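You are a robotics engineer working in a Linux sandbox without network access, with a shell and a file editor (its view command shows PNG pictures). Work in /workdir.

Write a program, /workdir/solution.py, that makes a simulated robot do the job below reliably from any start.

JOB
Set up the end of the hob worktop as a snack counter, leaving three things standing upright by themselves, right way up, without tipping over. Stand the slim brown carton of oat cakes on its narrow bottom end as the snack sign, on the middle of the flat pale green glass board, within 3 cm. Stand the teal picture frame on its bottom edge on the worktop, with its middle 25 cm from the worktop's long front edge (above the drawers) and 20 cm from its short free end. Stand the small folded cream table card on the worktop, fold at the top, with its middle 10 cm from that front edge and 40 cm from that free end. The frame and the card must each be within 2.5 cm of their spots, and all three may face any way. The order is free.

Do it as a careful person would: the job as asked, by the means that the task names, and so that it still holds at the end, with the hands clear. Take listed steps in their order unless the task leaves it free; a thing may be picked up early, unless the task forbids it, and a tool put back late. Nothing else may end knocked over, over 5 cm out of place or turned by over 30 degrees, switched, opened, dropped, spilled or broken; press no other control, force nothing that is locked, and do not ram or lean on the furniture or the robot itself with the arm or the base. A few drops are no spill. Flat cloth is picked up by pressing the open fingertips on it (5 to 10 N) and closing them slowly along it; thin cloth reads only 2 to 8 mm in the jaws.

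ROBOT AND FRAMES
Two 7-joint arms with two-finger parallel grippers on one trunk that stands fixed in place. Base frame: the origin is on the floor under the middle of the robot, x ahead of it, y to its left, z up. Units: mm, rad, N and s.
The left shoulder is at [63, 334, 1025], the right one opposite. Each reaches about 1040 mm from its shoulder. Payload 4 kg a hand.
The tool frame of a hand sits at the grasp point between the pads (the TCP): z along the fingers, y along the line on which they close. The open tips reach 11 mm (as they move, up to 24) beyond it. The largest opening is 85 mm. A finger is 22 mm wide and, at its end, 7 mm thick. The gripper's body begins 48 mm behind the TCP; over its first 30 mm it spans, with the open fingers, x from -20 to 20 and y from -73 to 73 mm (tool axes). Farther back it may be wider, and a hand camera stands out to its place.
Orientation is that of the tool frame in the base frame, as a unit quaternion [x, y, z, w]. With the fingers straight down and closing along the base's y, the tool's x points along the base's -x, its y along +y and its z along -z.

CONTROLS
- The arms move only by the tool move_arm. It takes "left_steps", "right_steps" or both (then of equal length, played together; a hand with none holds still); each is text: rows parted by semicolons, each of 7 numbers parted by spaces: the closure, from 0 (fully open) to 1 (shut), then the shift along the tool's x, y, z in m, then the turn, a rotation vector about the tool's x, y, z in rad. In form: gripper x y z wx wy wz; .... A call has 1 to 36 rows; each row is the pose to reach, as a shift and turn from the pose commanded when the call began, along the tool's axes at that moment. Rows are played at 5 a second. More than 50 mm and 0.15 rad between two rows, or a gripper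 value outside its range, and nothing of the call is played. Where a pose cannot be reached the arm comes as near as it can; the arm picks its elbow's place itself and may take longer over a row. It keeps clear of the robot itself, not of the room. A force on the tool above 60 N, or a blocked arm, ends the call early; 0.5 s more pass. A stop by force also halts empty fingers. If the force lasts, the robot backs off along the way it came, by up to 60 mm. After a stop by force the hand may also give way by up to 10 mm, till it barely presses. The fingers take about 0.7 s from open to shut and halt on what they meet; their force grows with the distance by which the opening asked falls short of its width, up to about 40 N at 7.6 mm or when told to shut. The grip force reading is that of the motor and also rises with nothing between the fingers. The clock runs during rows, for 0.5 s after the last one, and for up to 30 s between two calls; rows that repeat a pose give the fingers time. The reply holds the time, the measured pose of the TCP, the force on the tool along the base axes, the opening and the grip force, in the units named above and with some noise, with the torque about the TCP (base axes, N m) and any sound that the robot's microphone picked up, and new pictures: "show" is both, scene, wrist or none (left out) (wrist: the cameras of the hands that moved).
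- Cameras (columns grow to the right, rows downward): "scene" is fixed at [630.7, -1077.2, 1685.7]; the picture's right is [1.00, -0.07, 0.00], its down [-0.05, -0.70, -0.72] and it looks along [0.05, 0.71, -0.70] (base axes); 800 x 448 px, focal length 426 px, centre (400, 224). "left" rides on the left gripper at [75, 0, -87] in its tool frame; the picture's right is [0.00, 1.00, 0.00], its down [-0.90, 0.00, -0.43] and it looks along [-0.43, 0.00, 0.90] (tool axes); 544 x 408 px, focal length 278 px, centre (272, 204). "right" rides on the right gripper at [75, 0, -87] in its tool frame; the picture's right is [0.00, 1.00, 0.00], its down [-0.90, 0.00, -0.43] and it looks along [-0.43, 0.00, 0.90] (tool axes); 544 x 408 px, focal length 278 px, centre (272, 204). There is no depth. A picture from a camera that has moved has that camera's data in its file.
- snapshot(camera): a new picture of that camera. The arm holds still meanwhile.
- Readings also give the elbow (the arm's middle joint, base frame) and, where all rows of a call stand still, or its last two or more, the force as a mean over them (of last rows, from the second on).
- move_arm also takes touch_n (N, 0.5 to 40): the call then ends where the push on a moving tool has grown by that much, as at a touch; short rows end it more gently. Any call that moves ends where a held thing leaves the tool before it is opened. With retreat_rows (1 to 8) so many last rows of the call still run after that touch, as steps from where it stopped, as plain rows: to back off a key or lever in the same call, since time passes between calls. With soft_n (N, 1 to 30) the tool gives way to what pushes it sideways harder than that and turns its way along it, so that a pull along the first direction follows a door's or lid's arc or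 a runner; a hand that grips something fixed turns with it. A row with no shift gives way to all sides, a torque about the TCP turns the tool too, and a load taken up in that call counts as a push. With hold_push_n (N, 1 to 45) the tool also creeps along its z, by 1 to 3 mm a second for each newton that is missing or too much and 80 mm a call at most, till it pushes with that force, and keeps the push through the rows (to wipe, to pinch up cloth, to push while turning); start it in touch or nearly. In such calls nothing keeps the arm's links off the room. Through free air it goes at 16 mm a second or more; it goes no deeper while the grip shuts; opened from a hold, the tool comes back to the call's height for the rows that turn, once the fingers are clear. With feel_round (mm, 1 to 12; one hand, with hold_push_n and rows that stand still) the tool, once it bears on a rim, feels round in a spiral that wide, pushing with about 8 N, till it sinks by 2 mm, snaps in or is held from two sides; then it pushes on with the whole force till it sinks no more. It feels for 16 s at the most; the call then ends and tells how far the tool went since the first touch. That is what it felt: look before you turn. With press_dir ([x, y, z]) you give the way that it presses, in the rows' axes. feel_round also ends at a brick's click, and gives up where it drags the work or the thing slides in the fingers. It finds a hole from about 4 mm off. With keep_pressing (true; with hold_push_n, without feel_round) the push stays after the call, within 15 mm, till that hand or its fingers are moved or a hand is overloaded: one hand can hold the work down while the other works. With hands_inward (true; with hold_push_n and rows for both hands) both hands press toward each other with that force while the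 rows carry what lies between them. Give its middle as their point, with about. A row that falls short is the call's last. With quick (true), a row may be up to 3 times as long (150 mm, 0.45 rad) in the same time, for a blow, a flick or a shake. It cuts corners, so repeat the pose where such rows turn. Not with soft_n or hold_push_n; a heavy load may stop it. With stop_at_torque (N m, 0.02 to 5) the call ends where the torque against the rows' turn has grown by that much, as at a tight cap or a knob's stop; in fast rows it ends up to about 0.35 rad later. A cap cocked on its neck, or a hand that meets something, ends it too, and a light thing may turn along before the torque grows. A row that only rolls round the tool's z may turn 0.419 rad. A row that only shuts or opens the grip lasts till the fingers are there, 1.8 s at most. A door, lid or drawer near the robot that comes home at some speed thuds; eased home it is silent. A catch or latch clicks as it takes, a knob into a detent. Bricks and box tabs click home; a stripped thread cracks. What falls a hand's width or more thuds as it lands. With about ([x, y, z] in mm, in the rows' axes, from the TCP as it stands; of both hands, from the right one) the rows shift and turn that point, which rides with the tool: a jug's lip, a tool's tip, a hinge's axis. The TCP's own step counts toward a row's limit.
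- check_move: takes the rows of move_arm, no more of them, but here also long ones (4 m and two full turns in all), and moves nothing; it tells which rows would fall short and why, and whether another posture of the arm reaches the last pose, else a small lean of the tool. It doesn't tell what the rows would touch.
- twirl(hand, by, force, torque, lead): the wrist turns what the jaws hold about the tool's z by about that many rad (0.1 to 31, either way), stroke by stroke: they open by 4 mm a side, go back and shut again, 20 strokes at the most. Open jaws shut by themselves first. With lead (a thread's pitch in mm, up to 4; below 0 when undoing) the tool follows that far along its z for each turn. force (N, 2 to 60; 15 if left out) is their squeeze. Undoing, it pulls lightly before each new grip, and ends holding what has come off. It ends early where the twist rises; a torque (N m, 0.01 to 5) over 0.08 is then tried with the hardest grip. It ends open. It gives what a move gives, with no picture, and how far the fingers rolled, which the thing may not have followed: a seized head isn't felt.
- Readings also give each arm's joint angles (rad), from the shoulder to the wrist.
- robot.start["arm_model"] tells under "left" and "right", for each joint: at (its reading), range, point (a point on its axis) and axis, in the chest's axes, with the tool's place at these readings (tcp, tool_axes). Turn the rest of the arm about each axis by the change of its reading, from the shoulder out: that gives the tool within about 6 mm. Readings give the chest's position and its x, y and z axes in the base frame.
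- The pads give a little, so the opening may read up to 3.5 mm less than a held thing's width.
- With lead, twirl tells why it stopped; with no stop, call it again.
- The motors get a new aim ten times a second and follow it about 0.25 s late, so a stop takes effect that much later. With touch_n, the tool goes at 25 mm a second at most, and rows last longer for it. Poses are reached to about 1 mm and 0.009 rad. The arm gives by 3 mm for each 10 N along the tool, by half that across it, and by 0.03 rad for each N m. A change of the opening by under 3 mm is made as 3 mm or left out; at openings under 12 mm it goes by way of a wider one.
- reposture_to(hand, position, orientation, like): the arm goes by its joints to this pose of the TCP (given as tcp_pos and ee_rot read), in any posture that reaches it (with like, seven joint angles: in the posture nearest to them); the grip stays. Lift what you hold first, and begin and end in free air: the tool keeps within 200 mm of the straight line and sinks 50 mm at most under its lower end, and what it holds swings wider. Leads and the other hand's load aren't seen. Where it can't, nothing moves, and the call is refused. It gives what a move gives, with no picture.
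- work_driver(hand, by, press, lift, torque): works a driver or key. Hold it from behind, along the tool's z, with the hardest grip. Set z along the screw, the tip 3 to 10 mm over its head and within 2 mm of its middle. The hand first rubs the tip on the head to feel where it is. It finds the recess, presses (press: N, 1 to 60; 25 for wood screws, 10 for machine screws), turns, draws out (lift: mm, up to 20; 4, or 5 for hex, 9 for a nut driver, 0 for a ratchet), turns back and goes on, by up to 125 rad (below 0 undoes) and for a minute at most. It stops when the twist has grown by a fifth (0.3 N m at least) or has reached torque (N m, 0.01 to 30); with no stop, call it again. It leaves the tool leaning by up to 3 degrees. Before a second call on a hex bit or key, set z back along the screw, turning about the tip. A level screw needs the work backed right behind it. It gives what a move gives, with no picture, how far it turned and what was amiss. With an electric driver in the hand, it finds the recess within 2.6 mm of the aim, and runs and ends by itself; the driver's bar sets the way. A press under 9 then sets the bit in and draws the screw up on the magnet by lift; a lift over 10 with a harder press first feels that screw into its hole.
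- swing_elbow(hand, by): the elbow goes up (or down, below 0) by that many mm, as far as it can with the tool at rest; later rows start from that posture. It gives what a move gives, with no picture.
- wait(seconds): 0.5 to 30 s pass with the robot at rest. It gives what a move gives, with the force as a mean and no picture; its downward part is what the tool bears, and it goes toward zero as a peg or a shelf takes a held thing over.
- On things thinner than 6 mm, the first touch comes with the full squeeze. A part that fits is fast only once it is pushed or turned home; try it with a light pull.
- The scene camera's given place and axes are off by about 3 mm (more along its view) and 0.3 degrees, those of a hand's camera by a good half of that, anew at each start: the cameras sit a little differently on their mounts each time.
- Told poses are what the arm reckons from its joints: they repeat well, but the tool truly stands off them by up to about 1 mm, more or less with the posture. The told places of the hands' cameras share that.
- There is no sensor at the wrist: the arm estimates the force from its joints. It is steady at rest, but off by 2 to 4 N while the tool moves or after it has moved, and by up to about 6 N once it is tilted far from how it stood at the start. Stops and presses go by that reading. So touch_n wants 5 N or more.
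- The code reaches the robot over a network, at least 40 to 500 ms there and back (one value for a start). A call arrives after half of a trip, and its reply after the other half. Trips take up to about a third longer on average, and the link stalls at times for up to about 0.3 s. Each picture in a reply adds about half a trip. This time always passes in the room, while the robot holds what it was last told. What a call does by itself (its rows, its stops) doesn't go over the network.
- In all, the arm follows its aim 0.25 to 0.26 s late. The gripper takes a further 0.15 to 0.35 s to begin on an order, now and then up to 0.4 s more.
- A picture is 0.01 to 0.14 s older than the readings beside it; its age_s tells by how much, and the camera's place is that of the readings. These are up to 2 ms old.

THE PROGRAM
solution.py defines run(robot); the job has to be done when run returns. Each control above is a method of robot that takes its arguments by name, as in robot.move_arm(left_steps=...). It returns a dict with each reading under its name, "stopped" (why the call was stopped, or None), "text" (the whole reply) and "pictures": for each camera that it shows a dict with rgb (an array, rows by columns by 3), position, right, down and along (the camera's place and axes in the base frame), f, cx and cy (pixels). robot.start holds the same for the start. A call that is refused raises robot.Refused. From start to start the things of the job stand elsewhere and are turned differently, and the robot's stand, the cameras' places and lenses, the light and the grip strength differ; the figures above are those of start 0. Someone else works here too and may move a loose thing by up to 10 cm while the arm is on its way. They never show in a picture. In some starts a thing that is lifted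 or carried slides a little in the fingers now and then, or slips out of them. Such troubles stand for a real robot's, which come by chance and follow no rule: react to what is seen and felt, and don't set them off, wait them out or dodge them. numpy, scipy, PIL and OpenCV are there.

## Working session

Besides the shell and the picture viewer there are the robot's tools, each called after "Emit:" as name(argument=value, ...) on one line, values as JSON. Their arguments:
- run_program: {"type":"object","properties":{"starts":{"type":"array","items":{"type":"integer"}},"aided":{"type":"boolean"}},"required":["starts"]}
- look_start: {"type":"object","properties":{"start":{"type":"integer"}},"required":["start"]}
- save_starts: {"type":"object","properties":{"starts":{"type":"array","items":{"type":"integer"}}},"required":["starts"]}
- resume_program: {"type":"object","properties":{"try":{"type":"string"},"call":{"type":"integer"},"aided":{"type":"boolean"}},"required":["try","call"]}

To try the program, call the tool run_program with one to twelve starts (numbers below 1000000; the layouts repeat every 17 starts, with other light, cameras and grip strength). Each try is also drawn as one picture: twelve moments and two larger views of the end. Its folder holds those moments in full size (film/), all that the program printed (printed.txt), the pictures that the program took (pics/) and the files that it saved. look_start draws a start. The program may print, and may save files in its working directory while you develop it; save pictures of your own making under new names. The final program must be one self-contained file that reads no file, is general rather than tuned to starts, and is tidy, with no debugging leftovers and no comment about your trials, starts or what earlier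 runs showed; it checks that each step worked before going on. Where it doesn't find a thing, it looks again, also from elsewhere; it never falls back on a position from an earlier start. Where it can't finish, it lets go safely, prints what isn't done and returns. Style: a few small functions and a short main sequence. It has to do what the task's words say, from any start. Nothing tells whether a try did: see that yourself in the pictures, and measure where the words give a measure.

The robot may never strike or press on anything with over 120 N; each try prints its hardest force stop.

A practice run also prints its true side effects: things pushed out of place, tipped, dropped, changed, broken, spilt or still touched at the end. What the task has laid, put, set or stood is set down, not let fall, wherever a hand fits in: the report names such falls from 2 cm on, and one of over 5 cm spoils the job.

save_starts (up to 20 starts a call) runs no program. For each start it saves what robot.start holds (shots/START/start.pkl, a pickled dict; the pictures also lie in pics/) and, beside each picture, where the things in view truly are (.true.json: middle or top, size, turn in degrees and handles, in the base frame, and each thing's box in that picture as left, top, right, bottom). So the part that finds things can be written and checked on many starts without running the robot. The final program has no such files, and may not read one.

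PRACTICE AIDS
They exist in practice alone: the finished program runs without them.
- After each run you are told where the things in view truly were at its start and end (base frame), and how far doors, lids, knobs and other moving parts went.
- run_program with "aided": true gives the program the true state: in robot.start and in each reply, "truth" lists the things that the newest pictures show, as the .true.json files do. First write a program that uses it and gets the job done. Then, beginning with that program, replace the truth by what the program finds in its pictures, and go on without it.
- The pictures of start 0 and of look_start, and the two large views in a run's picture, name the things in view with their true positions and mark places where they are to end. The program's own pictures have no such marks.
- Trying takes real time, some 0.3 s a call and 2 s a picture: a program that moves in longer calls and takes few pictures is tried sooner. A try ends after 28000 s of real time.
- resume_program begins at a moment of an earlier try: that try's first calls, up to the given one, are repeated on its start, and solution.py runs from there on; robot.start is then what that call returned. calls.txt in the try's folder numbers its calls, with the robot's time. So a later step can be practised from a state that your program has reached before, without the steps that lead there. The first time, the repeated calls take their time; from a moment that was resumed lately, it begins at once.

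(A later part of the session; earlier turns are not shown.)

View /workdir/v/a.png

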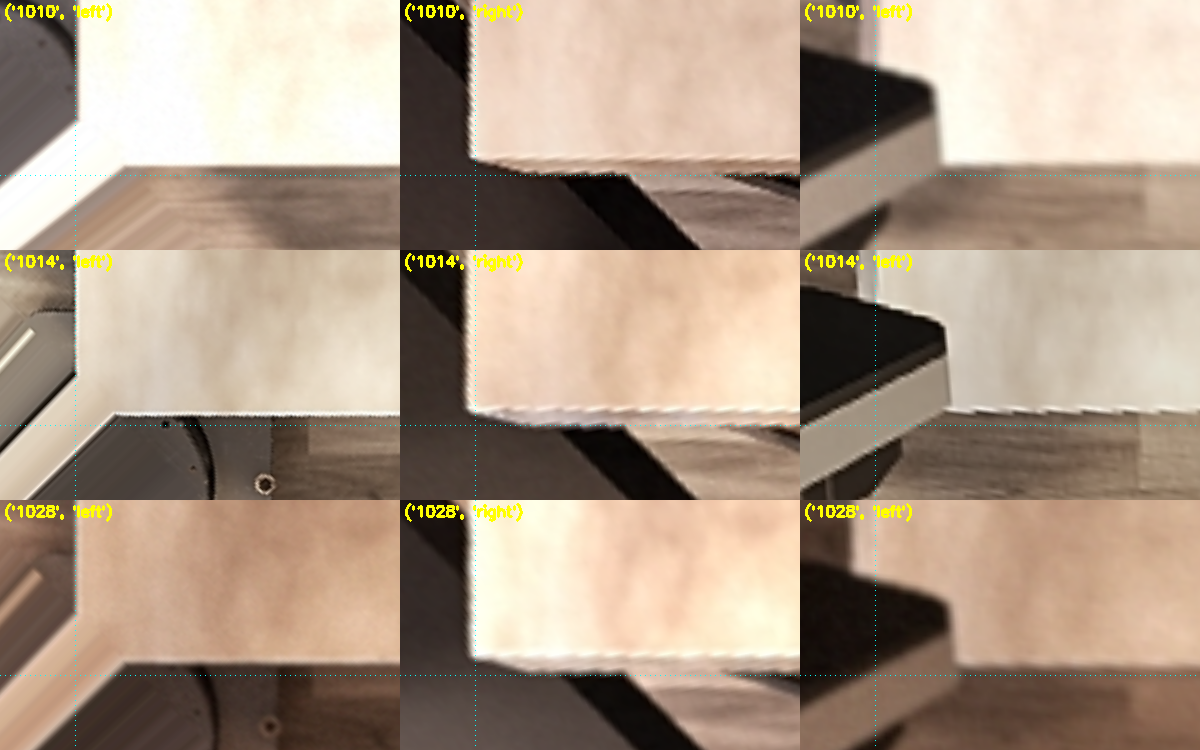

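```bash
cd /workdir && ls && cat dev/build.sh && wc -l src/*.py && cat src/a_geo.py src/b_things.py
```

```text
dev
pics
runs
shots
solution.py
src
start0
v
cd /workdir
case $1 in
 aided) cat src/a_geo.py src/b_things.py dev/stub_see.py src/d_plan.py src/e_act.py dev/tail.py > solution.py;;
 dev) cat src/[a-e]_*.py dev/tail.py > solution.py;;
 final) cat src/[a-e]_*.py > solution.py;;
esac
python3 -c "import solution"
   98 src/a_geo.py
   78 src/b_things.py
  296 src/c_see.py
  140 src/d_plan.py
  252 src/e_act.py
  864 total
"""Set up the snack counter: stand the carton, the picture frame and the table card on their spots.

Poses are 4x4 matrices in the base frame (mm). A thing's own frame lies under its middle, with x
along its width and z up. The worktop's frame lies at its free front corner, with x along the front
edge and y toward the wall.
"""
import functools
import itertools
from collections import Counter, namedtuple

import cv2
import numpy as np
from scipy.spatial.transform import Rotation

TOP = 910.0                      # height of the worktop above the floor
inv = np.linalg.inv
norm = np.linalg.norm


class Trouble(Exception):
    """A step did not work; the hands are to let go and the scene is to be looked at again."""


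# ---------------------------------------------------------------- geometry

def rigid(rotvec=(0, 0, 0), position=(0, 0, 0)):
    pose = np.eye(4)
    pose[:3, :3] = Rotation.from_rotvec(rotvec).as_matrix()
    pose[:3, 3] = position
    return pose


def shift(x=0.0, y=0.0, z=0.0):
    return rigid(position=(x, y, z))


def turn(axis, degrees):
    return rigid(np.eye(3)["xyz".index(axis)] * np.radians(degrees))


def rotvec(pose):
    return Rotation.from_matrix(pose[:3, :3]).as_rotvec()


def apply(pose, points):
    """Points carried by a pose, or by each of a stack of poses."""
    return points @ np.swapaxes(pose[..., :3, :3], -1, -2) + pose[..., None, :3, 3]


def apart(a, b):
    """Distance (mm) and angle (degrees) between two poses."""
    return norm(a[:3, 3] - b[:3, 3]), np.degrees(norm(rotvec(inv(a) @ b)))


def between(a, b, mm, degrees):
    """Poses on the straight way from a to b, without a, at most so far apart."""
    distance, angle = apart(a, b)
    count = int(max(distance / mm, angle / degrees)) + 1
    step = inv(a) @ b
    return [a @ rigid(rotvec(step) * k / count, step[:3, 3] * k / count) for k in range(1, count + 1)]


def along(corners, mm, degrees):
    """Poses on the way through all the corners, without the first."""
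    return [pose for leg in itertools.pairwise(corners) for pose in between(*leg, mm, degrees)]


def dots(a, b, spacing):
    """Evenly spread points on a line, without its ends."""
    count = max(2, round(norm(b - a) / spacing))
    return a + np.outer((np.arange(count) + 0.5) / count, b - a)


class Prism:
    """A convex solid: a counter-clockwise outline in y and z, drawn out along x.

    Each edge is listed both ways: from, to, the face to its left and the face to its right.
    """

    def __init__(self, width, outline, middle=0):
        n = len(outline)
        self.corners = np.array([(middle + x, y, z) for x in (-width / 2, width / 2) for y, z in outline], float)
        faces = [[i, (i + 1) % n, (i + 1) % n + n, i + n] for i in range(n)]
        faces += [list(range(n))[::-1], list(range(n, 2 * n))]
        a, b, c = self.corners[[face[:3] for face in faces]].transpose(1, 0, 2)
        self.normals = np.cross(b - a, c - b)
        self.normals /= norm(self.normals, axis=1, keepdims=True)
        self.offsets = (self.normals * a).sum(1)
        left = {(face[k - 1], face[k]): i for i, face in enumerate(faces) for k in range(len(face))}
        self.edges = [(self.corners[a], self.corners[b], left[a, b], left[b, a]) for a, b in left]

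    def distance(self, points):
        """A lower bound of each point's distance; below zero inside."""
        return (points @ self.normals.T - self.offsets).max(-1)


def block(width, depth, height):
    return Prism(width, [(-depth / 2, 0), (depth / 2, 0), (depth / 2, height), (-depth / 2, height)])


# ---------------------------------------------------------------- the things

FINGERS_DOWN = turn("x", 180)    # with the hand's camera on the +x side


class Thing:
    """Shape of a thing and how to handle it.

    planes:  (lean in degrees, y at the foot) of each plane that may lie between the pads
    holds:   in such a plane (tilt of the fingers toward x, TCP along x, TCP height), the best first
    slant:   how far the way out of a hold bends upward from the line of the fingers
    opening: of the fingers on the way in and out
    squeeze: (opening to ask for first, least and most grip force)
    """

    def __init__(self, name, parts, planes=(), holds=(), slant=0, opening=0, squeeze=None):
        self.name, self.parts = name, parts
        self.slant, self.opening, self.squeeze = slant, opening, squeeze
        self.holds = [shift(y=foot) @ turn("x", lean) @ turn("z", end) @ shift(along, 0, height)
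                      @ turn("y", -tilt) @ FINGERS_DOWN
                      for lean, foot in planes for tilt, along, height in holds for end in (0, 180)]
        self.height = max(part.corners[:, 2].max() for part in parts)
        self.shell = np.vstack([part.corners for part in parts]
                               + [dots(a, b, 18) for part in parts for a, b, i, j in part.edges if i < j])

    def distance(self, pose, points):
        local = apply(inv(pose), points)
        return np.min([part.distance(local) for part in self.parts], axis=0)


# The carton is taken gently by its broad faces, the frame by its top rail, and the card by the
# faces of one leaf, with a fingertip in the tent's open end.
CARTON = Thing("oat cake carton", [block(90, 50, 170)],
               planes=[(0, 0)], holds=[(70, -31, 130), (45, -30, 155), (15, 0, 153)],
               slant=1, opening=72, squeeze=(46, 8.5, 16))
FRAME = Thing("picture frame", [Prism(124, [(22.4, 0), (35.4, 2.3), (4.5, 180), (-8.5, 177.8)]),
                                Prism(40, [(-36, 0), (22.4, 0), (4, 105)])],
              planes=[(9.8, 29)], holds=[(30, -3, 160), (15, 0, 159), (45, -15, 165)],
              slant=1, opening=34, squeeze=(7, 12, 60))
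CARD = Thing("table card", [Prism(70, [(-20.5, 0), (20.5, 0), (0, 45)])],
             planes=[(24.5, 21), (-24.5, -21)], holds=[(35, -47, 34.5), (22, -46, 35), (50, -47, 32.5)],
             opening=12, squeeze=(0, 8, 60))
BOARD = Thing("glass board", [block(360, 280, 5)])
WORKTOP = Thing("worktop", [Prism(900, [(0, -30), (500, -30), (500, 0), (0, 0)], 450)])    # as far as it counts
RACK = Thing("kettle rack", [block(480, 280, 460)])
RACK_PLACE = shift(850, 465)     # on the worktop
JOB = (CARTON, FRAME, CARD)
SPOTS = {FRAME: (200, 250), CARD: (400, 100)}    # from the free end, from the front edge
REDO = 14                        # a thing seen farther than this from its spot is moved


def goal_of(thing, scene):
    """The point on which the thing's middle has to stand."""
    if thing is CARTON:
        return scene[BOARD][:3, 3] + (0, 0, BOARD.height)
    return (scene["worktop"] @ shift(*SPOTS[thing]))[:3, 3]


def miss(thing, scene):
    """How far a thing stands from its spot; infinite if either has not been seen."""
    if thing not in scene or thing is CARTON and BOARD not in scene:
        return np.inf
    return norm((scene[thing][:3, 3] - goal_of(thing, scene))[:2])


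def support(points, scene):
    """The height of what lies under each point: the board or the worktop."""
    if BOARD not in scene:
        return np.full(len(points), TOP)
    return TOP + BOARD.height * (BOARD.distance(scene[BOARD], points * (1, 1, 0) + (0, 0, TOP + 1)) < 0)


def standing(pose, scene):
    """The upright pose on whatever lies under a pose."""
    heading = np.arctan2(pose[1, 0], pose[0, 0])
    return rigid((0, 0, heading), (*pose[:2, 3], support(pose[None, :3, 3], scene)[0]))
```

```bash
cd /workdir && cat src/c_see.py
```

```text
# ---------------------------------------------------------------- seeing

# tint:   how much each pixel looks like the thing, from its shades (light, red, yellow)
# rim:    whether this tint ends at the edge between a face that is seen and another face
# margin: mm to either side of such an edge that still tell
Look = namedtuple("Look", "tint rim margin")
LOOKS = {
    FRAME: Look(lambda light, red, yellow: np.clip(np.minimum(-red / 0.2, yellow / 0.3), 0, 1),
                lambda face, other: True, 6),
    CARTON: Look(lambda light, red, yellow: np.clip((red - 0.3) / 0.17, 0, 1),
                 lambda face, other: face in (2, 4, 5), 8),
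    CARD: Look(lambda light, red, yellow: np.clip(yellow, -0.06, 0.25) / 0.07,
               lambda face, other: face in (1, 2) or other in (1, 2), 5),
    BOARD: Look(lambda light, red, yellow: np.clip(yellow, -0.06, 0.4) / 0.15,
                lambda face, other: face == 2, 20),
    WORKTOP: Look(lambda light, red, yellow: light / 0.6,
                  lambda face, other: face == 2 and other in (3, 4), 14),
}
# How far a pose may be off: mm along and rad about the thing's x, y and z.
STANDING = np.array([12, 12, 0.3, 0.001, 0.001, 0.15])
HELD = np.array([8, 1.5, 8, 0.006, 0.08, 0.01])
# quality: 0 to 1;  weight: the more of the thing is shown and the better, the more
Fit = namedtuple("Fit", "quality weight pose")
FAIR, CLEAR = 0.55, 0.65         # the least quality where a thing is expected, and where it is searched for
STRIP = (44.5, 49.5), (-26.5, 7.5)
WORKTOP_COLOUR = np.array([1.16, 1, 0.83])
EDGE_COLOURS = np.float32([[0.33, 0.33, 0.33], [1.2, -1.2, 0], [-1.8, 3.2, -1.4]]).T


class View:
    """A picture with its camera's place, and the part of it that the camera's own fingers leave free."""

    def __init__(self, picture, tool, width, mount=None, gains=None):
        self.eye = np.float32(picture["position"] if mount is None else apply(tool, mount)[0])
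        self.axes = np.array([picture[key] for key in ("right", "down", "along")], np.float32)
        self.focal, self.centre = picture["f"], np.float32([picture["cx"], picture["cy"]]) - 0.5
        self.rgb = cv2.GaussianBlur(picture["rgb"].astype(np.float32), (0, 0), 0.8) + 8
        self.rgb *= np.float32(1 if gains is None else gains)
        self.colours = self.rgb @ EDGE_COLOURS
        r, g, b = np.log(self.rgb).transpose(2, 0, 1)
        self.shades = g, r - g, g - b - 1.3 * (r - g)
        self.free = np.pad(np.ones(np.subtract(g.shape, 6), np.uint8), 3)
        for solid in finger_solids(width):
            self.cover(self.free, apply(tool, solid))

    def project(self, points):
        local = (points - self.eye) @ self.axes.T
        return self.centre + self.focal * local[..., :2] / np.maximum(local[..., 2:], 1)

    def cover(self, mask, corners):
        if np.all((corners - self.eye) @ self.axes[2] > 5):
            hull = cv2.convexHull(self.project(corners).round().astype(np.int32))
            cv2.fillConvexPoly(mask, hull, 0)
            cv2.polylines(mask, [hull], True, 0, 6)

    def tint(self, thing, scene):
        """How much each pixel looks like the thing; not a number where the fingers or other known things are."""
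        mask = self.free.copy()
        for other in JOB + (BOARD,) * (thing is CARD):
            for part in other.parts if other is not thing and other in scene else ():
                self.cover(mask, apply(scene[other], part.corners))
        return np.where(mask, LOOKS[thing].tint(*self.shades), np.float32(np.nan))


def finger_solids(width):
    """Corners of convex solids round the pads, their links and the palm, in the tool frame."""
    pad, tip = width / 2, 24 - 13 * (width / 85) ** 3
    outlines = [(11.5, [(pad, tip), (pad + 8, tip), (pad + 18, tip - 25), (pad + 18, tip - 45), (pad, tip - 38)]),
                (19, [(pad + 2, tip - 36), (pad + 25, tip - 36), (64 + pad / 3, -50), (pad / 2 + 2, -55)]),
                (23, [(0, -48), (45, -48), (45, -60), (0, -60)])]
    return [np.array([(x, side * y, z) for x in (-half, half) for y, z in outline])
            for half, outline in outlines for side in (-1, 1)]


def at(image, pixels):
    """The image's values at pixels; those outside take the value at its border."""
    rows = pixels.reshape(len(pixels), -1, 2).astype(np.float32)
    values = cv2.remap(image, rows, None, cv2.INTER_LINEAR, borderMode=cv2.BORDER_REPLICATE)
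    return values.reshape(pixels.shape[:-1] + image.shape[2:])


def leftward(directions):
    """Unit vectors to the left of directions in a picture."""
    return directions[..., ::-1] * np.float32([1, -1]) / (norm(directions, axis=-1, keepdims=True) + 1e-9)


def white_balance(view, worktop):
    """Gains for red, green and blue that give the worktop its usual colour in this camera."""
    pixels = view.project(apply(worktop, lattice(WORKTOP, (20, 600), (20, 320), 0)))
    colours = at(view.rgb, pixels[at(view.free, pixels) > 0])
    bright = colours[colours.sum(1) > 0.6 * np.median(colours.sum(1))]
    return WORKTOP_COLOUR / np.median(bright / bright[:, 1:2], axis=0)


def camera_mount(view, tool):
    """Where the camera really sits in the tool frame, from the light strips on the open fingers."""
    (near, far), (low, high) = STRIP
    marks = [(y, z, way, 0) for z in np.linspace(low + 2, -4, 8) for y, way in ((near, 1), (far, -1))]
    marks += [(y, z, 0, way) for y in np.linspace(near - 1.5, far - 1, 4) for z, way in ((low, 1), (high, -1))]
    points = np.array([(11, side * y, z) for side in (-1, 1) for y, z, _, _ in marks])
    inward = np.array([(0, side * y, z) for side in (-1, 1) for _, _, y, z in marks])
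    best = np.zeros(3)
    for spacing, margin in ((0.8, 1), (0.15, 0.5)):
        errors = best + spacing * np.array(list(itertools.product(range(-11, 12), repeat=3)))
        inside, outside = (at(view.rgb[..., 1], view.project(apply(tool, points + way * inward - errors[:, None])))
                           for way in (margin, -margin))
        step = np.where(inward[:, 1], inside - outside, abs(inside - outside))
        best = errors[np.argmax(step.sum(1))]
    return apply(inv(tool), view.eye[None]) + best


def facing(prism, poses, eye):
    """For each pose and face, whether the eye sees the face from outside."""
    local = np.einsum("...ji,...j->...i", poses[..., :3, :3], eye - poses[..., :3, 3])
    return local @ prism.normals.T > prism.offsets


@functools.cache
def probes(thing):
    """The two ends of each short piece of the tint's rim, and the faces to its left and right."""
    prism, look = thing.parts[0], LOOKS[thing]
    found = [(*ends, face, other) for a, b, face, other in prism.edges if look.rim(face, other)
             for ends in itertools.pairwise(np.linspace(a, b, round(norm(b - a) / look.margin / 3) + 2))]
    starts, ends, face, other = zip(*found)
    return np.float32(starts), np.float32(ends), list(face), list(other)


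def outline_match(thing, poses, view, tint, margin):
    """For each pose, how many pixels of its outline are in view, and how many part its tint from the rest."""
    starts, ends, face, other = probes(thing)
    shown, matched = [], []
    for some in np.array_split(np.float32(poses), len(poses) // 2000 + 1):
        placed, seen = apply(some, starts), facing(thing.parts[0], some, view.eye)
        a, b = view.project(placed), view.project(apply(some, ends))
        inward = leftward(b - a) * np.maximum(1.5, margin * view.focal / norm(placed - view.eye, axis=2))[..., None]
        step = at(tint, (a + b) / 2 + inward) - at(tint, (a + b) / 2 - inward)
        length = norm(b - a, axis=2) * (seen[:, face] & (~seen[:, other] | (thing not in JOB)) & ~np.isnan(step))
        shown.append(length.sum(1))
        matched.append(np.nansum(length * np.clip(step, -0.5, 1), axis=1))
    return np.concatenate(shown), np.concatenate(matched)


def outline_share(*arguments):
    shown, matched = outline_match(*arguments)
    return matched / (shown + 15)


def nudged(pose, steps):
    """The pose after each step (mm along, rad about its own axes)."""
    moves = np.tile(np.eye(4), (len(steps), 1, 1))
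    moves[:, :3, :3], moves[:, :3, 3] = Rotation.from_rotvec(steps[:, 3:]).as_matrix(), steps[:, :3]
    return pose @ moves


def fit_outline(thing, pose, view, tint, freedom):
    """Search round a pose, ever more finely, in the three ways in which it is freest."""
    radius = norm(thing.parts[0].corners, axis=1).max() / 2
    steps = np.zeros((7 ** 3, 6))
    steps[:, freedom > (5, 5, 5, 0.05, 0.05, 0.05)] = list(itertools.product(range(-3, 4), repeat=3))
    for margin in LOOKS[thing].margin * np.array([1, 0.5, 0.25]):
        poses = nudged(pose, steps * margin * 0.6 / (1, 1, 1, radius, radius, radius))
        pose = poses[np.argmax(outline_share(thing, poses, view, tint, margin) - 0.003 * (steps ** 2).sum(1))]
    return pose


def edge_marks(thing, pose, view, tint):
    """Short pieces of the thing's edges that the view shows: five points each, in the thing's frame."""
    prism, rim = thing.parts[0], LOOKS[thing].rim
    seen, pieces = facing(prism, pose, view.eye), [np.empty((0, 5, 3))]
    for a, b, face, other in prism.edges:
        doubled = seen[other] and other < face and (rim(other, face) or thing is CARTON)
        if seen[face] and (rim(face, other) or thing is CARTON) and not doubled:
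            line = dots(a, b, 0.25)
            pixels = view.project(apply(pose, line))
            run = np.r_[0, np.cumsum(np.minimum(norm(np.diff(pixels, axis=0), axis=1), 3))]
            points = line[np.searchsorted(run, np.arange(2, run[-1] - 2, 2.5))]
            pieces.append(points[:len(points) // 5 * 5].reshape(-1, 5, 3))
    pieces = np.vstack(pieces)
    return pieces[~np.isnan(at(tint, view.project(apply(pose, pieces)))).any(1)] if len(pieces) else pieces


def edge_offsets(view, pose, pieces, reach):
    """For each piece its normal in the picture, the pixels along it to the likeliest edge, and its strength."""
    pixels = view.project(apply(pose, pieces))
    normal = leftward(pixels[:, -1] - pixels[:, 0])
    across = np.arange(-2 * reach - 1, 2 * reach + 1.1, 0.25)
    profile = at(view.colours, pixels[:, :, None] + normal[:, None, None] * across[:, None]).mean(1)
    slope, across = norm(profile[:, 8:] - profile[:, :-8], axis=2) / 2, across[4:-4]
    peak = (slope >= np.roll(slope, 1, 1)) & (slope >= np.roll(slope, -1, 1))
    peak[:, [0, -1]] = False
    strength = peak * slope ** 2 / (slope ** 2 + 30)
    best = np.argmax(strength * slope ** 0.25 * np.exp(-0.5 * (across / reach) ** 2), axis=1)
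    return normal, across[best], strength[np.arange(len(best)), best]


def fit_edges(guess, view, pieces, freedom, first_reach):
    """Draw the pose onto the picture's edges, heeding stray ones less and less."""
    pose, total = guess, np.zeros(6)
    for reach in np.geomspace(first_reach, 1.5, 7):
        normal, offset, strength = edge_offsets(view, pose, pieces, reach)
        moved = view.project(apply(nudged(pose, np.diag(freedom) / 100), pieces[:, 2]))
        slope = 100 * ((moved - view.project(apply(pose, pieces[:, 2]))) * normal).sum(2)
        step = np.zeros(6)
        for _ in range(4):
            weighted = slope * strength / (1 + ((offset - step @ slope) / (0.6 * reach)) ** 2) ** 2
            step = np.linalg.solve(weighted @ slope.T + np.eye(6), weighted @ offset - total)
        total += step
        pose = nudged(guess, total[None] * freedom)[0]
    return pose


def judge(thing, pose, view, tint):
    """How well a view shows the thing at a pose, by its edges and by its tint."""
    pieces = edge_marks(thing, pose, view, tint)
    if len(pieces) < 4:
        return Fit(0, 0, pose)
    _, offset, strength = edge_offsets(view, pose, pieces, 1.5)
    edges = strength[abs(offset) < 2].sum() / (len(pieces) + 2)
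    quality = (edges + outline_share(thing, pose[None], view, tint, LOOKS[thing].margin / 2)[0]) / 2
    return Fit(quality, max(0, quality - FAIR) * len(pieces), pose)


def fit(thing, view, guess, scene, freedom):
    """The best fit near a guess in one view."""
    tint, fits = view.tint(thing, scene), [Fit(0, 0, guess)]
    for start in (guess, fit_outline(thing, guess, view, tint, freedom)):
        pieces = edge_marks(thing, start, view, tint)
        for reach in (5, 20) if len(pieces) >= 4 else ():
            fits.append(judge(thing, fit_edges(start, view, pieces, freedom, reach), view, tint))
    return max(fits, key=lambda found: found.quality)


def blend(thing, views, guess, scene, freedom):
    """The fits near a guess in several views, taken together."""
    qualities, weights, poses = zip(*(fit(thing, view, guess, scene, freedom) for view in views))
    blend.last = qualities
    if not any(weights):
        return Fit(0, 0, None)
    steps = [np.r_[step[:3, 3], rotvec(step)] for step in inv(guess) @ np.array(poses)]
    return Fit(max(qualities), sum(weights), nudged(guess, np.average(steps, 0, weights)[None])[0])


def follow(thing, views, guess, scene, freedom=STANDING):
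    """The thing's pose near a guess, or None if the views don't show it there."""
    return blend(thing, views, guess, scene, freedom).pose


def best_of(thing, poses, views, scene):
    """The pose, near one of many, at which the views clearly show the thing; None if they don't."""
    matches = [outline_match(thing, poses, view, view.tint(thing, scene), LOOKS[thing].margin) for view in views]
    score, fits = sum(matched - 0.3 * shown for shown, matched in matches), []
    best_of.last = []
    for _ in range(4):
        guess = poses[np.argmax(score)]
        fits.append(blend(thing, views, guess, scene, STANDING))
        best_of.last.append((fits[-1].pose, fits[-1].weight, blend.last))
        score[(norm(poses[:, :3, 3] - guess[:3, 3], axis=1) < 20) & (poses[:, :3, 0] @ guess[:3, 0] > 0.9)] = -np.inf
    best = max(fits, key=lambda found: found.weight)
    return best.pose if best.quality > CLEAR else None


def spread(thing, places, degrees):
    """Upright poses at all these places, turned in all ways within a range, as densely as the search needs."""
    step = 60 * LOOKS[thing].margin / np.abs(thing.parts[0].corners[:, :2]).max()
    poses = np.tile([turn("z", angle) for angle in np.arange(*degrees, step)], (len(places), 1, 1, 1))
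    poses[..., :3, 3] = places[:, None]
    return poses.reshape(-1, 4, 4)


def lattice(thing, xs, ys, z):
    step = 1.4 * LOOKS[thing].margin
    return np.array([(x, y, z) for x in np.arange(*xs, step) for y in np.arange(*ys, step)])


def worktop_in(view):
    """Search the middle of a view for the worktop's free front corner."""
    places = lattice(WORKTOP, (0, 500), (-250, 400), TOP)
    places = places[np.all(abs(view.project(places) - view.centre) < view.centre - 25, axis=1)]
    return best_of(WORKTOP, spread(WORKTOP, places, (-70, -20)), [view], {})


def locate(thing, views, scene):
    """Search the whole worktop for a thing that stands on it or on the board."""
    places = apply(scene["worktop"], lattice(thing, (10, 1050), (10, 480), 0))
    places = places[RACK.distance(scene["worktop"] @ RACK_PLACE, places + (0, 0, 50)) > 0]
    places[:, 2] = support(places, scene)
    likeness = 0
    for view in views:
        tint = view.tint(thing, scene)
        around = cv2.blur(np.nan_to_num(tint), (61, 61)) / (cv2.blur(np.float32(~np.isnan(tint)), (61, 61)) + 1e-3)
        stands_out = cv2.blur(np.nan_to_num(np.clip(tint - around, -0.3, 1)), (5, 5))
        likeness += at(stands_out, view.project(places + (0, 0, thing.height - 12)))
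    places = places[np.argsort(-likeness)[:600]]
    return best_of(thing, spread(thing, places, (0, 360 if thing is FRAME else 180)), views, scene)
```

```bash
cd /workdir && cat src/d_plan.py
```

```text
# ---------------------------------------------------------------- planning

SHOULDER = {"right": np.array([60, -330, 1025]), "left": np.array([60, 330, 1025])}
WRIST = 309                      # from the TCP back to the wrist
STAND_OFF = 85                   # from a hold to where the fingers are clear above the thing
HOVER = TOP + 285                # the TCP's height in passing over the things
LIFT = 18                        # the height of a thing's foot while it is carried
ROOMY, TIGHT = 15, 3             # clearance that is plenty, and the least that will do

Move = namedtuple("Move", "thing hand hold route room key")


@functools.cache
def hand_shape(opening):
    """Balls (centres in the tool frame, radii) that cover a hand with its camera."""
    pad = opening / 2
    finger = [(19, pad + 4, 4), (11, pad + 4, 4), (3, pad + 5, 5), (-6, pad + 6, 6), (-15, pad + 8, 8),
              (-25, pad + 15, 11), (-38, (pad + 75) / 2, 11), (-52, 58 + pad / 10, 11), (-70, 62, 11)]
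    balls = [(x, side * y, z, r) for z, y, r in finger for x in (-7, 0, 7) for side in (-1, 1)]
    balls += [(0, y, -69, 21) for y in (-35, 0, 35)] + [(0, 0, -z, 47) for z in range(115, 330, 25)]
    balls += [(75, 0, -97, 32), (-45, 0, -115, 28), (55, -25, -170, 30), (55, 25, -170, 30)]
    balls = np.array(balls, float)
    return balls[:, :3], balls[:, 3]


def room(scene, thing, poses, points, radii=0):
    """For each pose, the clearance between the points that it carries and all that stands about."""
    placed = apply(np.array(poses), points)
    others = [(t, scene[t]) for t in JOB if t is not thing and t in scene]
    others.append((RACK, scene["worktop"] @ RACK_PLACE))
    return np.min([(t.distance(pose, placed) - radii).min(-1) for t, pose in others], axis=0)


def within_reach(hand, tools):
    """A rough test: the wrist within the arm's span and the camera's side not toward the shoulder."""
    tools = np.array(tools)
    out = tools[:, :3, 3] - SHOULDER[hand]
    wrists = tools[:, :3, 3] - WRIST * tools[:, :3, 2]
    span = norm(wrists - SHOULDER[hand], axis=1)
    ahead = np.cross((0, 0, 1), tools[:, :3, 1])
    return np.all((span > 300) & (span < 705) & (norm(wrists[:, :2], axis=1) > 220)
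                  & ((ahead * out).sum(1) > -0.25 * norm(out, axis=1)))


def way_in(thing, tool):
    """The poses above, before and at a hold; the last leg slants down in the plane between the pads."""
    upward = tool[2, :3] * (1, 0, 1)
    out = thing.slant * upward / norm(upward) - (0, 0, 1)
    before = tool @ shift(*STAND_OFF * out / norm(out))
    return [shift(z=HOVER - before[2, 3]) @ before, before, tool]


def room_to_enter(scene, thing, hand, tool):
    """Clearance of the open hand on its way in to a hold or out of it."""
    way = way_in(thing, tool)
    if not within_reach(hand, way):
        return -np.inf
    return room(scene, thing, along(way, 14, 5), *hand_shape(thing.opening)).min()


def room_along(scene, thing, hold, route):
    """Clearance of the thing and the hand on a route; close to its start they only have to get away."""
    centres, radii = hand_shape(thing.opening)
    points = np.vstack([thing.shell, apply(hold, centres)])
    poses = np.array(route[:1] + along(route, 15, 6))
    clear = room(scene, thing, poses, points, np.r_[np.zeros(len(thing.shell)), radii])
    near_start = np.maximum(0, 1 - norm(poses[:, :3, 3] - route[0][:3, 3], axis=1) / 40)
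    return (clear + near_start * max(0, ROOMY - max(clear[0], TIGHT))).min()


def best_route(scene, thing, hand, hold, end):
    """The clearance and the corner poses of a low way to the end pose, round whatever stands between."""
    start = scene[thing]
    a, b = shift(z=LIFT) @ start, shift(z=LIFT + start[2, 3] - end[2, 3]) @ end
    grid = apply(scene["worktop"], np.array([(x, y, a[2, 3] - TOP) for x in range(80, 760, 45)
                                             for y in range(75, 320, 40)]))
    detour = norm(grid - a[:3, 3], axis=1) + norm(grid - b[:3, 3], axis=1) - norm((a - b)[:3, 3])
    routes = [[a, b]] + [[a, rigid(rotvec(like), grid[k]), b]
                         for k in np.argsort(detour) if detour[k] < 320 for like in (a, b)]
    best = (-np.inf, None)
    for route in routes:
        if within_reach(hand, [pose @ hold for pose in route]):
            clear = room_along(scene, thing, hold, route)
            if clear > best[0] + 1:
                best = (clear, route + [end])
            if clear >= ROOMY:
                break
    return best


def plan_move(scene, thing, target, barred, turns=(0, -20, 20, -35, 35, -60, 60, -90, 90)):
    """The roomiest way to bring a thing to a point, turned as little as need be; None if there is none."""
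    best, needed = None, TIGHT
    for hand, (k, hold) in itertools.product(SHOULDER, enumerate(thing.holds)):
        key = (thing, hand, k)
        pick = min(ROOMY, room_to_enter(scene, thing, hand, scene[thing] @ hold))
        for degrees in turns:
            if pick < needed or key in barred:
                break
            end = rigid(rotvec(scene[thing]), target) @ turn("z", degrees)
            place = min(room_to_enter(scene, thing, hand, end @ hold), room(scene, thing, [end], thing.shell)[0])
            if place >= needed:
                carry, route = best_route(scene, thing, hand, hold, end)
                if carry >= needed:
                    best = Move(thing, hand, hold, route, min(pick, place, carry), key)
                    needed = best.room + 3
    return best


def plan_order(scene, todo, barred):
    """The first move of the roomiest order, and the least clearance in all of that order."""
    best = (None, -np.inf if todo else ROOMY)
    for thing in todo:
        move = plan_move(scene, thing, goal_of(thing, scene), barred)
        if move:
            _, later = plan_order({**scene, thing: move.route[-1]}, [t for t in todo if t is not thing], barred)
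            clear = min(move.room, max(later, 0))
            if clear > best[1] + 1:
                best = (move, clear)
            if clear > ROOMY - 3:
                break
    return best


def plan_aside(scene, todo, barred):
    """A move to a free place, or a turn on the spot, after which one of the things can go to its goal."""
    grid = apply(scene["worktop"], np.array([(x, y, 0) for x in range(90, 620, 100) for y in (90, 190, 290)]))
    for thing in [t for t in (CARD, FRAME, CARTON) if t in scene]:
        alone = {key: pose for key, pose in scene.items() if key is not thing}
        helped = [t for t in todo if t is thing or plan_move(alone, t, goal_of(t, scene), barred)]
        here = scene[thing][:3, 3]
        for target in sorted([here, *grid], key=lambda p: norm(p - here)) if helped else ():
            for degrees in (0, -45, 45, -90, 90):
                after = {**scene, thing: rigid(rotvec(scene[thing]), target) @ turn("z", degrees)}
                move = plan_move(scene, thing, target, barred, [degrees])
                if move and any(plan_move(after, t, goal_of(t, scene), barred) for t in helped):
                    return move
    return None
```

```bash
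cd /workdir && cat src/e_act.py; cat dev/tail.py
```

```text
# ---------------------------------------------------------------- the arms

WORKING = [-0.2, 0.6, -0.8, 1.5, 0.3, 0.8, 0.0]      # joint angles: elbow up and out, far from the joints' ends
WATCHING = {"right": [-1.3, 0.55, -1.4, 1.4, 0.1, 1.05, 0.6], "left": [0.7, -0.6, 0.5, 1.9, 0.0, 1.2, 0.5]}
# The hand, and its place over the worktop (x, y, z, heading, tilt). The first three are always visited.
LOOKOUTS = [("right", 640, -80, 320, 70, 48), ("right", 430, -90, 320, 100, 48), ("left", -130, 200, 340, 5, 55),
            ("right", 300, 30, 300, 100, 35), ("right", 500, 60, 310, 80, 32), ("right", 600, -60, 300, 105, 50)]


class Arm:
    """One arm, moved to poses in the base frame."""

    def __init__(self, robot, name):
        self.robot, self.name = robot, name
        self.opening, self.gains = 85.0, None
        self.read(robot.start)

    def read(self, reply):
        own = {key.removeprefix(f"{self.name}_"): value for key, value in reply.items()}
        self.pose = rigid(Rotation.from_quat(own["ee_rot"]).as_rotvec(), own["tcp_pos"])
        self.width, self.grip, self.stopped = own["grip_width"], own["gripper_force"], own["stopped"]

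    def call(self, control, **arguments):
        try:
            return getattr(self.robot, control)(**arguments)
        except self.robot.Refused as refusal:
            raise Trouble(f"the {self.name} arm refused a move: {refusal}") from None

    def steps(self, poses):
        relative = [inv(self.pose) @ pose for pose in poses]
        rows = [[1 - self.opening / 85, *step[:3, 3] / 1000, *rotvec(step)] for step in relative]
        return {f"{self.name}_steps": "; ".join(" ".join(f"{x:.5f}" for x in row) for row in rows)}

    def go(self, target, speed=150, **options):
        """Go straight to a pose at about so many mm a second, unless something stops the arm."""
        poses = between(self.pose, target, speed / 5, speed / 25)
        for first in range(0, len(poses), 35):
            self.read(self.call("move_arm", **self.steps(poses[first:first + 35]), **options))
            if self.stopped:
                break

    def reach(self, target, speed=150, **options):
        self.go(target, speed, **options)
        if self.stopped or apart(self.pose, target)[0] > 8:
            raise Trouble(f"the {self.name} hand did not get through: {self.stopped or 'out of reach'}")

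    def rise(self):
        if self.pose[2, 3] < HOVER - 5:
            self.go(shift(z=HOVER - self.pose[2, 3]) @ self.pose)

    def swing(self, target, like):
        """Go by the joints, high above the things."""
        self.rise()
        if apart(self.pose, target)[0] > 5 or apart(self.pose, target)[1] > 2:
            self.read(self.call("reposture_to", hand=self.name, position=target[:3, 3].tolist(), like=like,
                                orientation=Rotation.from_matrix(target[:3, :3]).as_quat().tolist()))

    def can_follow(self, poses):
        return "fall short" not in self.call("check_move", **self.steps(poses))["text"]

    def fingers(self, opening):
        """Set the opening; a springy thing may halt the fingers on their way, so the order is repeated."""
        self.opening = float(np.clip(opening, 0, 85))
        for _ in range(4):
            self.go(self.pose)
            if not self.stopped:
                break

    def look(self):
        picture = self.call("snapshot", camera=self.name)["pictures"][self.name]
        return View(picture, self.pose, self.width, self.gains)

    def look_from(self, worktop, x, y, z, heading, tilt):
        """Take a picture from a lookout; the first one also sets the camera's white balance."""
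        self.swing(worktop @ shift(x, y, z) @ turn("z", heading) @ turn("y", -tilt) @ FINGERS_DOWN, WATCHING[self.name])
        if self.opening < 85:
            self.fingers(85)
        if self.gains is None:
            self.gains = white_balance(self.look(), worktop)
        return self.look()


# ---------------------------------------------------------------- handling

def approach(arm, move, scene):
    """Bring the open fingers round the thing in short steps, looking each time whether it is still there."""
    thing = move.thing
    arm.fingers(thing.opening)
    for left in (None, 1, 0.75, 0.5, 0.25, 0):
        _, before, tool = way_in(thing, scene[thing] @ move.hold)
        if left == 1:
            arm.reach(before)
        elif left is not None:
            arm.reach(shift(*(before - tool)[:3, 3] * left) @ tool, speed=50, touch_n=9)
        seen = follow(thing, [arm.look()], scene[thing], scene)
        if seen is None or apart(seen, scene[thing])[0] > 12:
            raise Trouble(f"the {thing.name} is no longer where it was")
        if left:
            scene[thing] = seen


def check_route(arms, move, scene):
    """Make sure that nothing has been put in the way meanwhile."""
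    views = [arm.look() for arm in arms.values()]
    for other in JOB:
        if other in scene and other is not move.thing and follow(other, views, scene[other], scene) is None:
            seen = locate(other, views, scene)
            if seen is not None and apart(seen, scene[other])[0] > 20:
                scene[other] = seen
                if room_along(scene, move.thing, move.hold, move.route) < 0:
                    raise Trouble(f"the {other.name} has been put in the way")


def grip(arm, thing):
    """Close the fingers until they squeeze firmly enough, but no more than the thing bears."""
    opening, least, most = thing.squeeze
    for tries_left in (3, 2, 1, 0):
        arm.fingers(opening)
        if least <= arm.grip <= most or not tries_left:
            break
        opening += np.clip((arm.grip - (least + most) / 2) / 3, -1.2, 1.5)
        arm.fingers(arm.width + 5)
    if arm.grip < least / 2:
        raise Trouble(f"the fingers did not get hold of the {thing.name}")


def carry(arm, move, scene):
    """Lift the thing a little and take it along its route, watching whether it slides in the fingers.

    Returns the tool's pose in the thing's frame, and whether the route's end was reached.
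    """
    thing = move.thing
    first = hold = inv(scene[thing]) @ arm.pose
    seen = follow(thing, [arm.look()], scene[thing], {}, HELD)
    if seen is None:
        return hold, False
    bias = inv(seen) @ scene[thing]      # of the camera: it takes what is seen to what is there
    corners = [shift(z=LIFT) @ scene[thing], *move.route[1:-1]]
    for pose in corners[:1] + along(corners, 28, 8):
        for _ in range(4):
            arm.go(pose @ hold, speed=50)
            seen = follow(thing, [arm.look()], arm.pose @ inv(bias @ hold), {}, HELD)
            if seen is None or arm.grip < 1:
                return hold, False
            now = inv(seen @ bias) @ arm.pose
            if apart(now, hold)[0] > 2 or apart(now, hold)[1] > 1.5:
                hold = now
            if apart(hold, first)[0] > 9 or apart(hold, first)[1] > 8:
                return hold, False
            if not arm.stopped:
                break
        else:
            return hold, False
    return hold, True


def set_down(arm, thing, target):
    """Lower the held thing until it stands; the card is too light to be felt, so it goes by height alone."""
    if thing is CARD:
        arm.go(shift(z=0.3) @ target, speed=25, touch_n=6)
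        return
    arm.go(shift(z=-4) @ target, speed=15, touch_n=5)
    if arm.stopped and arm.pose[2, 3] > target[2, 3] + 2:
        arm.go(shift(z=max(-6, target[2, 3] - 2 - arm.pose[2, 3])) @ arm.pose, speed=10, touch_n=5)


def withdraw(arm, thing):
    """Let go, and leave the way the hand came in."""
    if arm.opening < thing.opening:
        arm.fingers(thing.opening)
    if arm.pose[2, 3] < TOP + thing.height + 40:
        arm.go(way_in(thing, arm.pose)[1], speed=80)
    arm.rise()


def carry_out(arms, move, scene):
    """Take a thing, bring it to the end of its route and let go; after a slide, put it down where it is."""
    thing, arm = move.thing, arms[move.hand]
    above, *way = way_in(thing, scene[thing] @ move.hold)
    tools = [pose @ move.hold for pose in move.route]
    arm.swing(above, WORKING)
    if not arm.can_follow(way + tools + way_in(thing, tools[-1])[::-1]):
        raise Trouble(f"the arm cannot follow that way with the {thing.name}")
    try:
        approach(arm, move, scene)
        check_route(arms, move, scene)
        grip(arm, thing)
        hold, arrived = carry(arm, move, scene)
        if arm.grip >= 1:
            set_down(arm, thing, (move.route[-1] if arrived else standing(arm.pose @ inv(hold), scene)) @ hold)
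        if not arrived:
            raise Trouble(f"the {thing.name} slid in the fingers")
    finally:
        withdraw(arm, thing)


# ---------------------------------------------------------------- the job

def find_worktop(arm):
    """Look down on the worktop's corner, from several places if need be."""
    for x, y in ((380, 80), (400, 180), (340, 0), (470, 100)):
        arm.rise()
        arm.go(shift(x, y, HOVER) @ turn("y", 180))
        worktop = worktop_in(arm.look())
        if worktop is not None:
            return worktop
    raise Trouble("the worktop's corner was not found")


def survey(arms, worktop):
    """Find the things afresh; look from more places as long as one of them is not seen."""
    scene, views = {"worktop": worktop}, []
    for hand, *lookout in LOOKOUTS:
        views.append(arms[hand].look_from(worktop, *lookout))
        for thing in (FRAME, BOARD, CARTON, CARD) if len(views) >= 3 else ():
            pose = None if thing in scene else locate(thing, views, scene)
            if pose is not None:
                scene[thing] = pose
        if scene.keys() >= {BOARD, *JOB}:
            break
    return scene


def next_move(scene, setbacks):
    """The move to make next, without holds that have failed again and again; None if there is none."""
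    barred = {key for key, count in setbacks.items() if count >= 3}
    todo = [thing for thing in JOB if REDO < miss(thing, scene) < np.inf]
    return todo and (plan_order(scene, todo, barred)[0] or plan_aside(scene, todo, barred))


def run(robot):
    arms = {name: Arm(robot, name) for name in SHOULDER}
    scene, setbacks = {}, Counter()
    try:
        worktop = find_worktop(arms["left"])
        for moves_left in range(16, -1, -1):
            scene = survey(arms, worktop)
            move = moves_left and next_move(scene, setbacks)
            if not move:
                break
            try:
                carry_out(arms, move, scene)
            except Trouble as trouble:
                print(f"Looking again: {trouble}.")
                setbacks[move.key] += 1
    except Trouble as trouble:
        print(f"Stopping: {trouble}.")
    for thing in JOB:
        if miss(thing, scene) > REDO:
            print(f"Not done: the {thing.name} was not seen standing on its spot.")

# ---- development wrapper: records every call, view and truth
import pickle as _pk, time as _tm, builtins as _b
_N={CARTON:'oat cakes box',FRAME:'photo frame',CARD:'table card',BOARD:'glass worktop saver'}
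_T={};_LOG=[];_PH=['start']
def T_worktop():
    return shift(*_T['hob worktop end']['top'])@turn('z',-45)@shift(-265,-275)
def T_pose(thing,held=None):
    t=_T.get(_N[thing])
    if t is None or (t['tilt']>12): return None
    return shift(*t['centre'][:2],t['centre'][2]-thing.height/2 if held is not None else t['foot_top_z'][0])@turn('z',t['yaw']+(90 if thing is BOARD else 180))
def _note(*a): _b.print(*a,file=_F,flush=True)
class _Spy:
    def __init__(s,r):
        s.r=r;s.start=r.start;s.Refused=r.Refused;s.n=0;s.t=0
        _T.update({t['name']:t for t in r.start.get('truth',[])})
    def __getattr__(s,name):
        def call(**kw):
            r=getattr(s.r,name)(**kw);s.n+=1;s.t=r.get('time',s.t)
            now={t['name']:t for t in r.get('truth',[])}
            for k,t in now.items():
                o=_T.get(k)
                if o and 'centre' in t and 'tilt' in t and (norm(np.subtract(t['centre'],o['centre']))>3 or abs(t['tilt']-o['tilt'])>2) and not (_PH[0] in('carry','set_down','grip') and k==_PH[1]):
                    _note('  CHANGED',k,np.subtract(t['centre'],o['centre']),'yaw',t['yaw'],'tilt',t['tilt'],'in',_PH,'call',s.n)
            _T.update(now)
            if r['stopped'] and _PH[0]!='set_down': _note('  STOP',s.n,_PH,r['stopped'][:110])
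            if name=='check_move' and 'short' in r['text']: _note('  CHECK',r['text'][:200])
            snd=[v for k,v in r.items() if 'sound' in k]
            if snd: _note('  SOUND',s.n,snd)
            if name!='snapshot' and name!='check_move': s.last=r
            for cam,p in r['pictures'].items():
                L=getattr(s,'last',s.start);hand={h:(L[h+'_tcp_pos'],L[h+'_ee_rot'],L[h+'_grip_width']) for h in('left','right')}
                _LOG.append(dict(call=s.n,cam=cam,phase=list(_PH),hands=hand,truth=dict(_T),picture={**p,'rgb':cv2.imencode('.png',p['rgb'])[1]}))
            return r
        return call
def _phase(name,thing=None,show=None):
    f=globals()[name]
    def g(*a,**k):
        old=list(_PH);_PH[:]=[name,_N[thing(a)] if thing else None]
        try:
            r=f(*a,**k)
            if show: _note(f'{_SPY.n} t={_SPY.t:.0f} {name}',_PH[1] or '',*show(a,r))
            return r
        finally: _PH[:]=old
    globals()[name]=g
def _err(t,scene):
    if t not in scene: return 'none'
    p=T_pose(t)
    return '?' if p is None else '%.1f'%apart(p,scene[t])[0]
def _tt(t):
    x=_T.get(_N[t]);return x and (x['tilt'],x['foot_top_z'][0]-910)
_phase('find_worktop',None,lambda a,r:[r[:3,3].round(1),np.degrees(rotvec(r)[2]).round(2),'e',(inv(T_worktop())@r)[:2,3].round(1)])
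_phase('survey',None,lambda a,r:[f'{t.name[-5:]} {(inv(r["worktop"])@r[t])[:2,3].round() if t in r else None} e={_err(t,r)}' for t in(*JOB,BOARD)])
_phase('approach',lambda a:a[1].thing,lambda a,r:[a[1].key[1:],'room',round(a[1].room),'legs',len(a[1].route)-2,'e',_err(a[1].thing,a[2])])
_phase('check_route',lambda a:a[1].thing)
_phase('grip',lambda a:a[1],lambda a,r:[round(a[0].opening,1),a[0].width,a[0].grip])
_phase('carry',lambda a:a[1].thing,lambda a,r:[r[1],np.round(apart(r[0],a[1].hold),1),a[0].grip,_tt(a[1].thing)])
_phase('set_down',lambda a:a[1],lambda a,r:[round(a[0].pose[2,3]-a[2][2,3],1),_tt(a[1])])
_phase('withdraw',lambda a:a[1])
_phase('carry_out',lambda a:a[1].thing)
_run=run
def print(*a): _note('>>',*a);_b.print(*a)
def run(robot):
    global _F,_SPY
    _F=open('log.txt','w');_SPY=_Spy(robot)
    try: _run(_SPY)
    finally: _pk.dump(_LOG,open('views.pkl','wb'))
```

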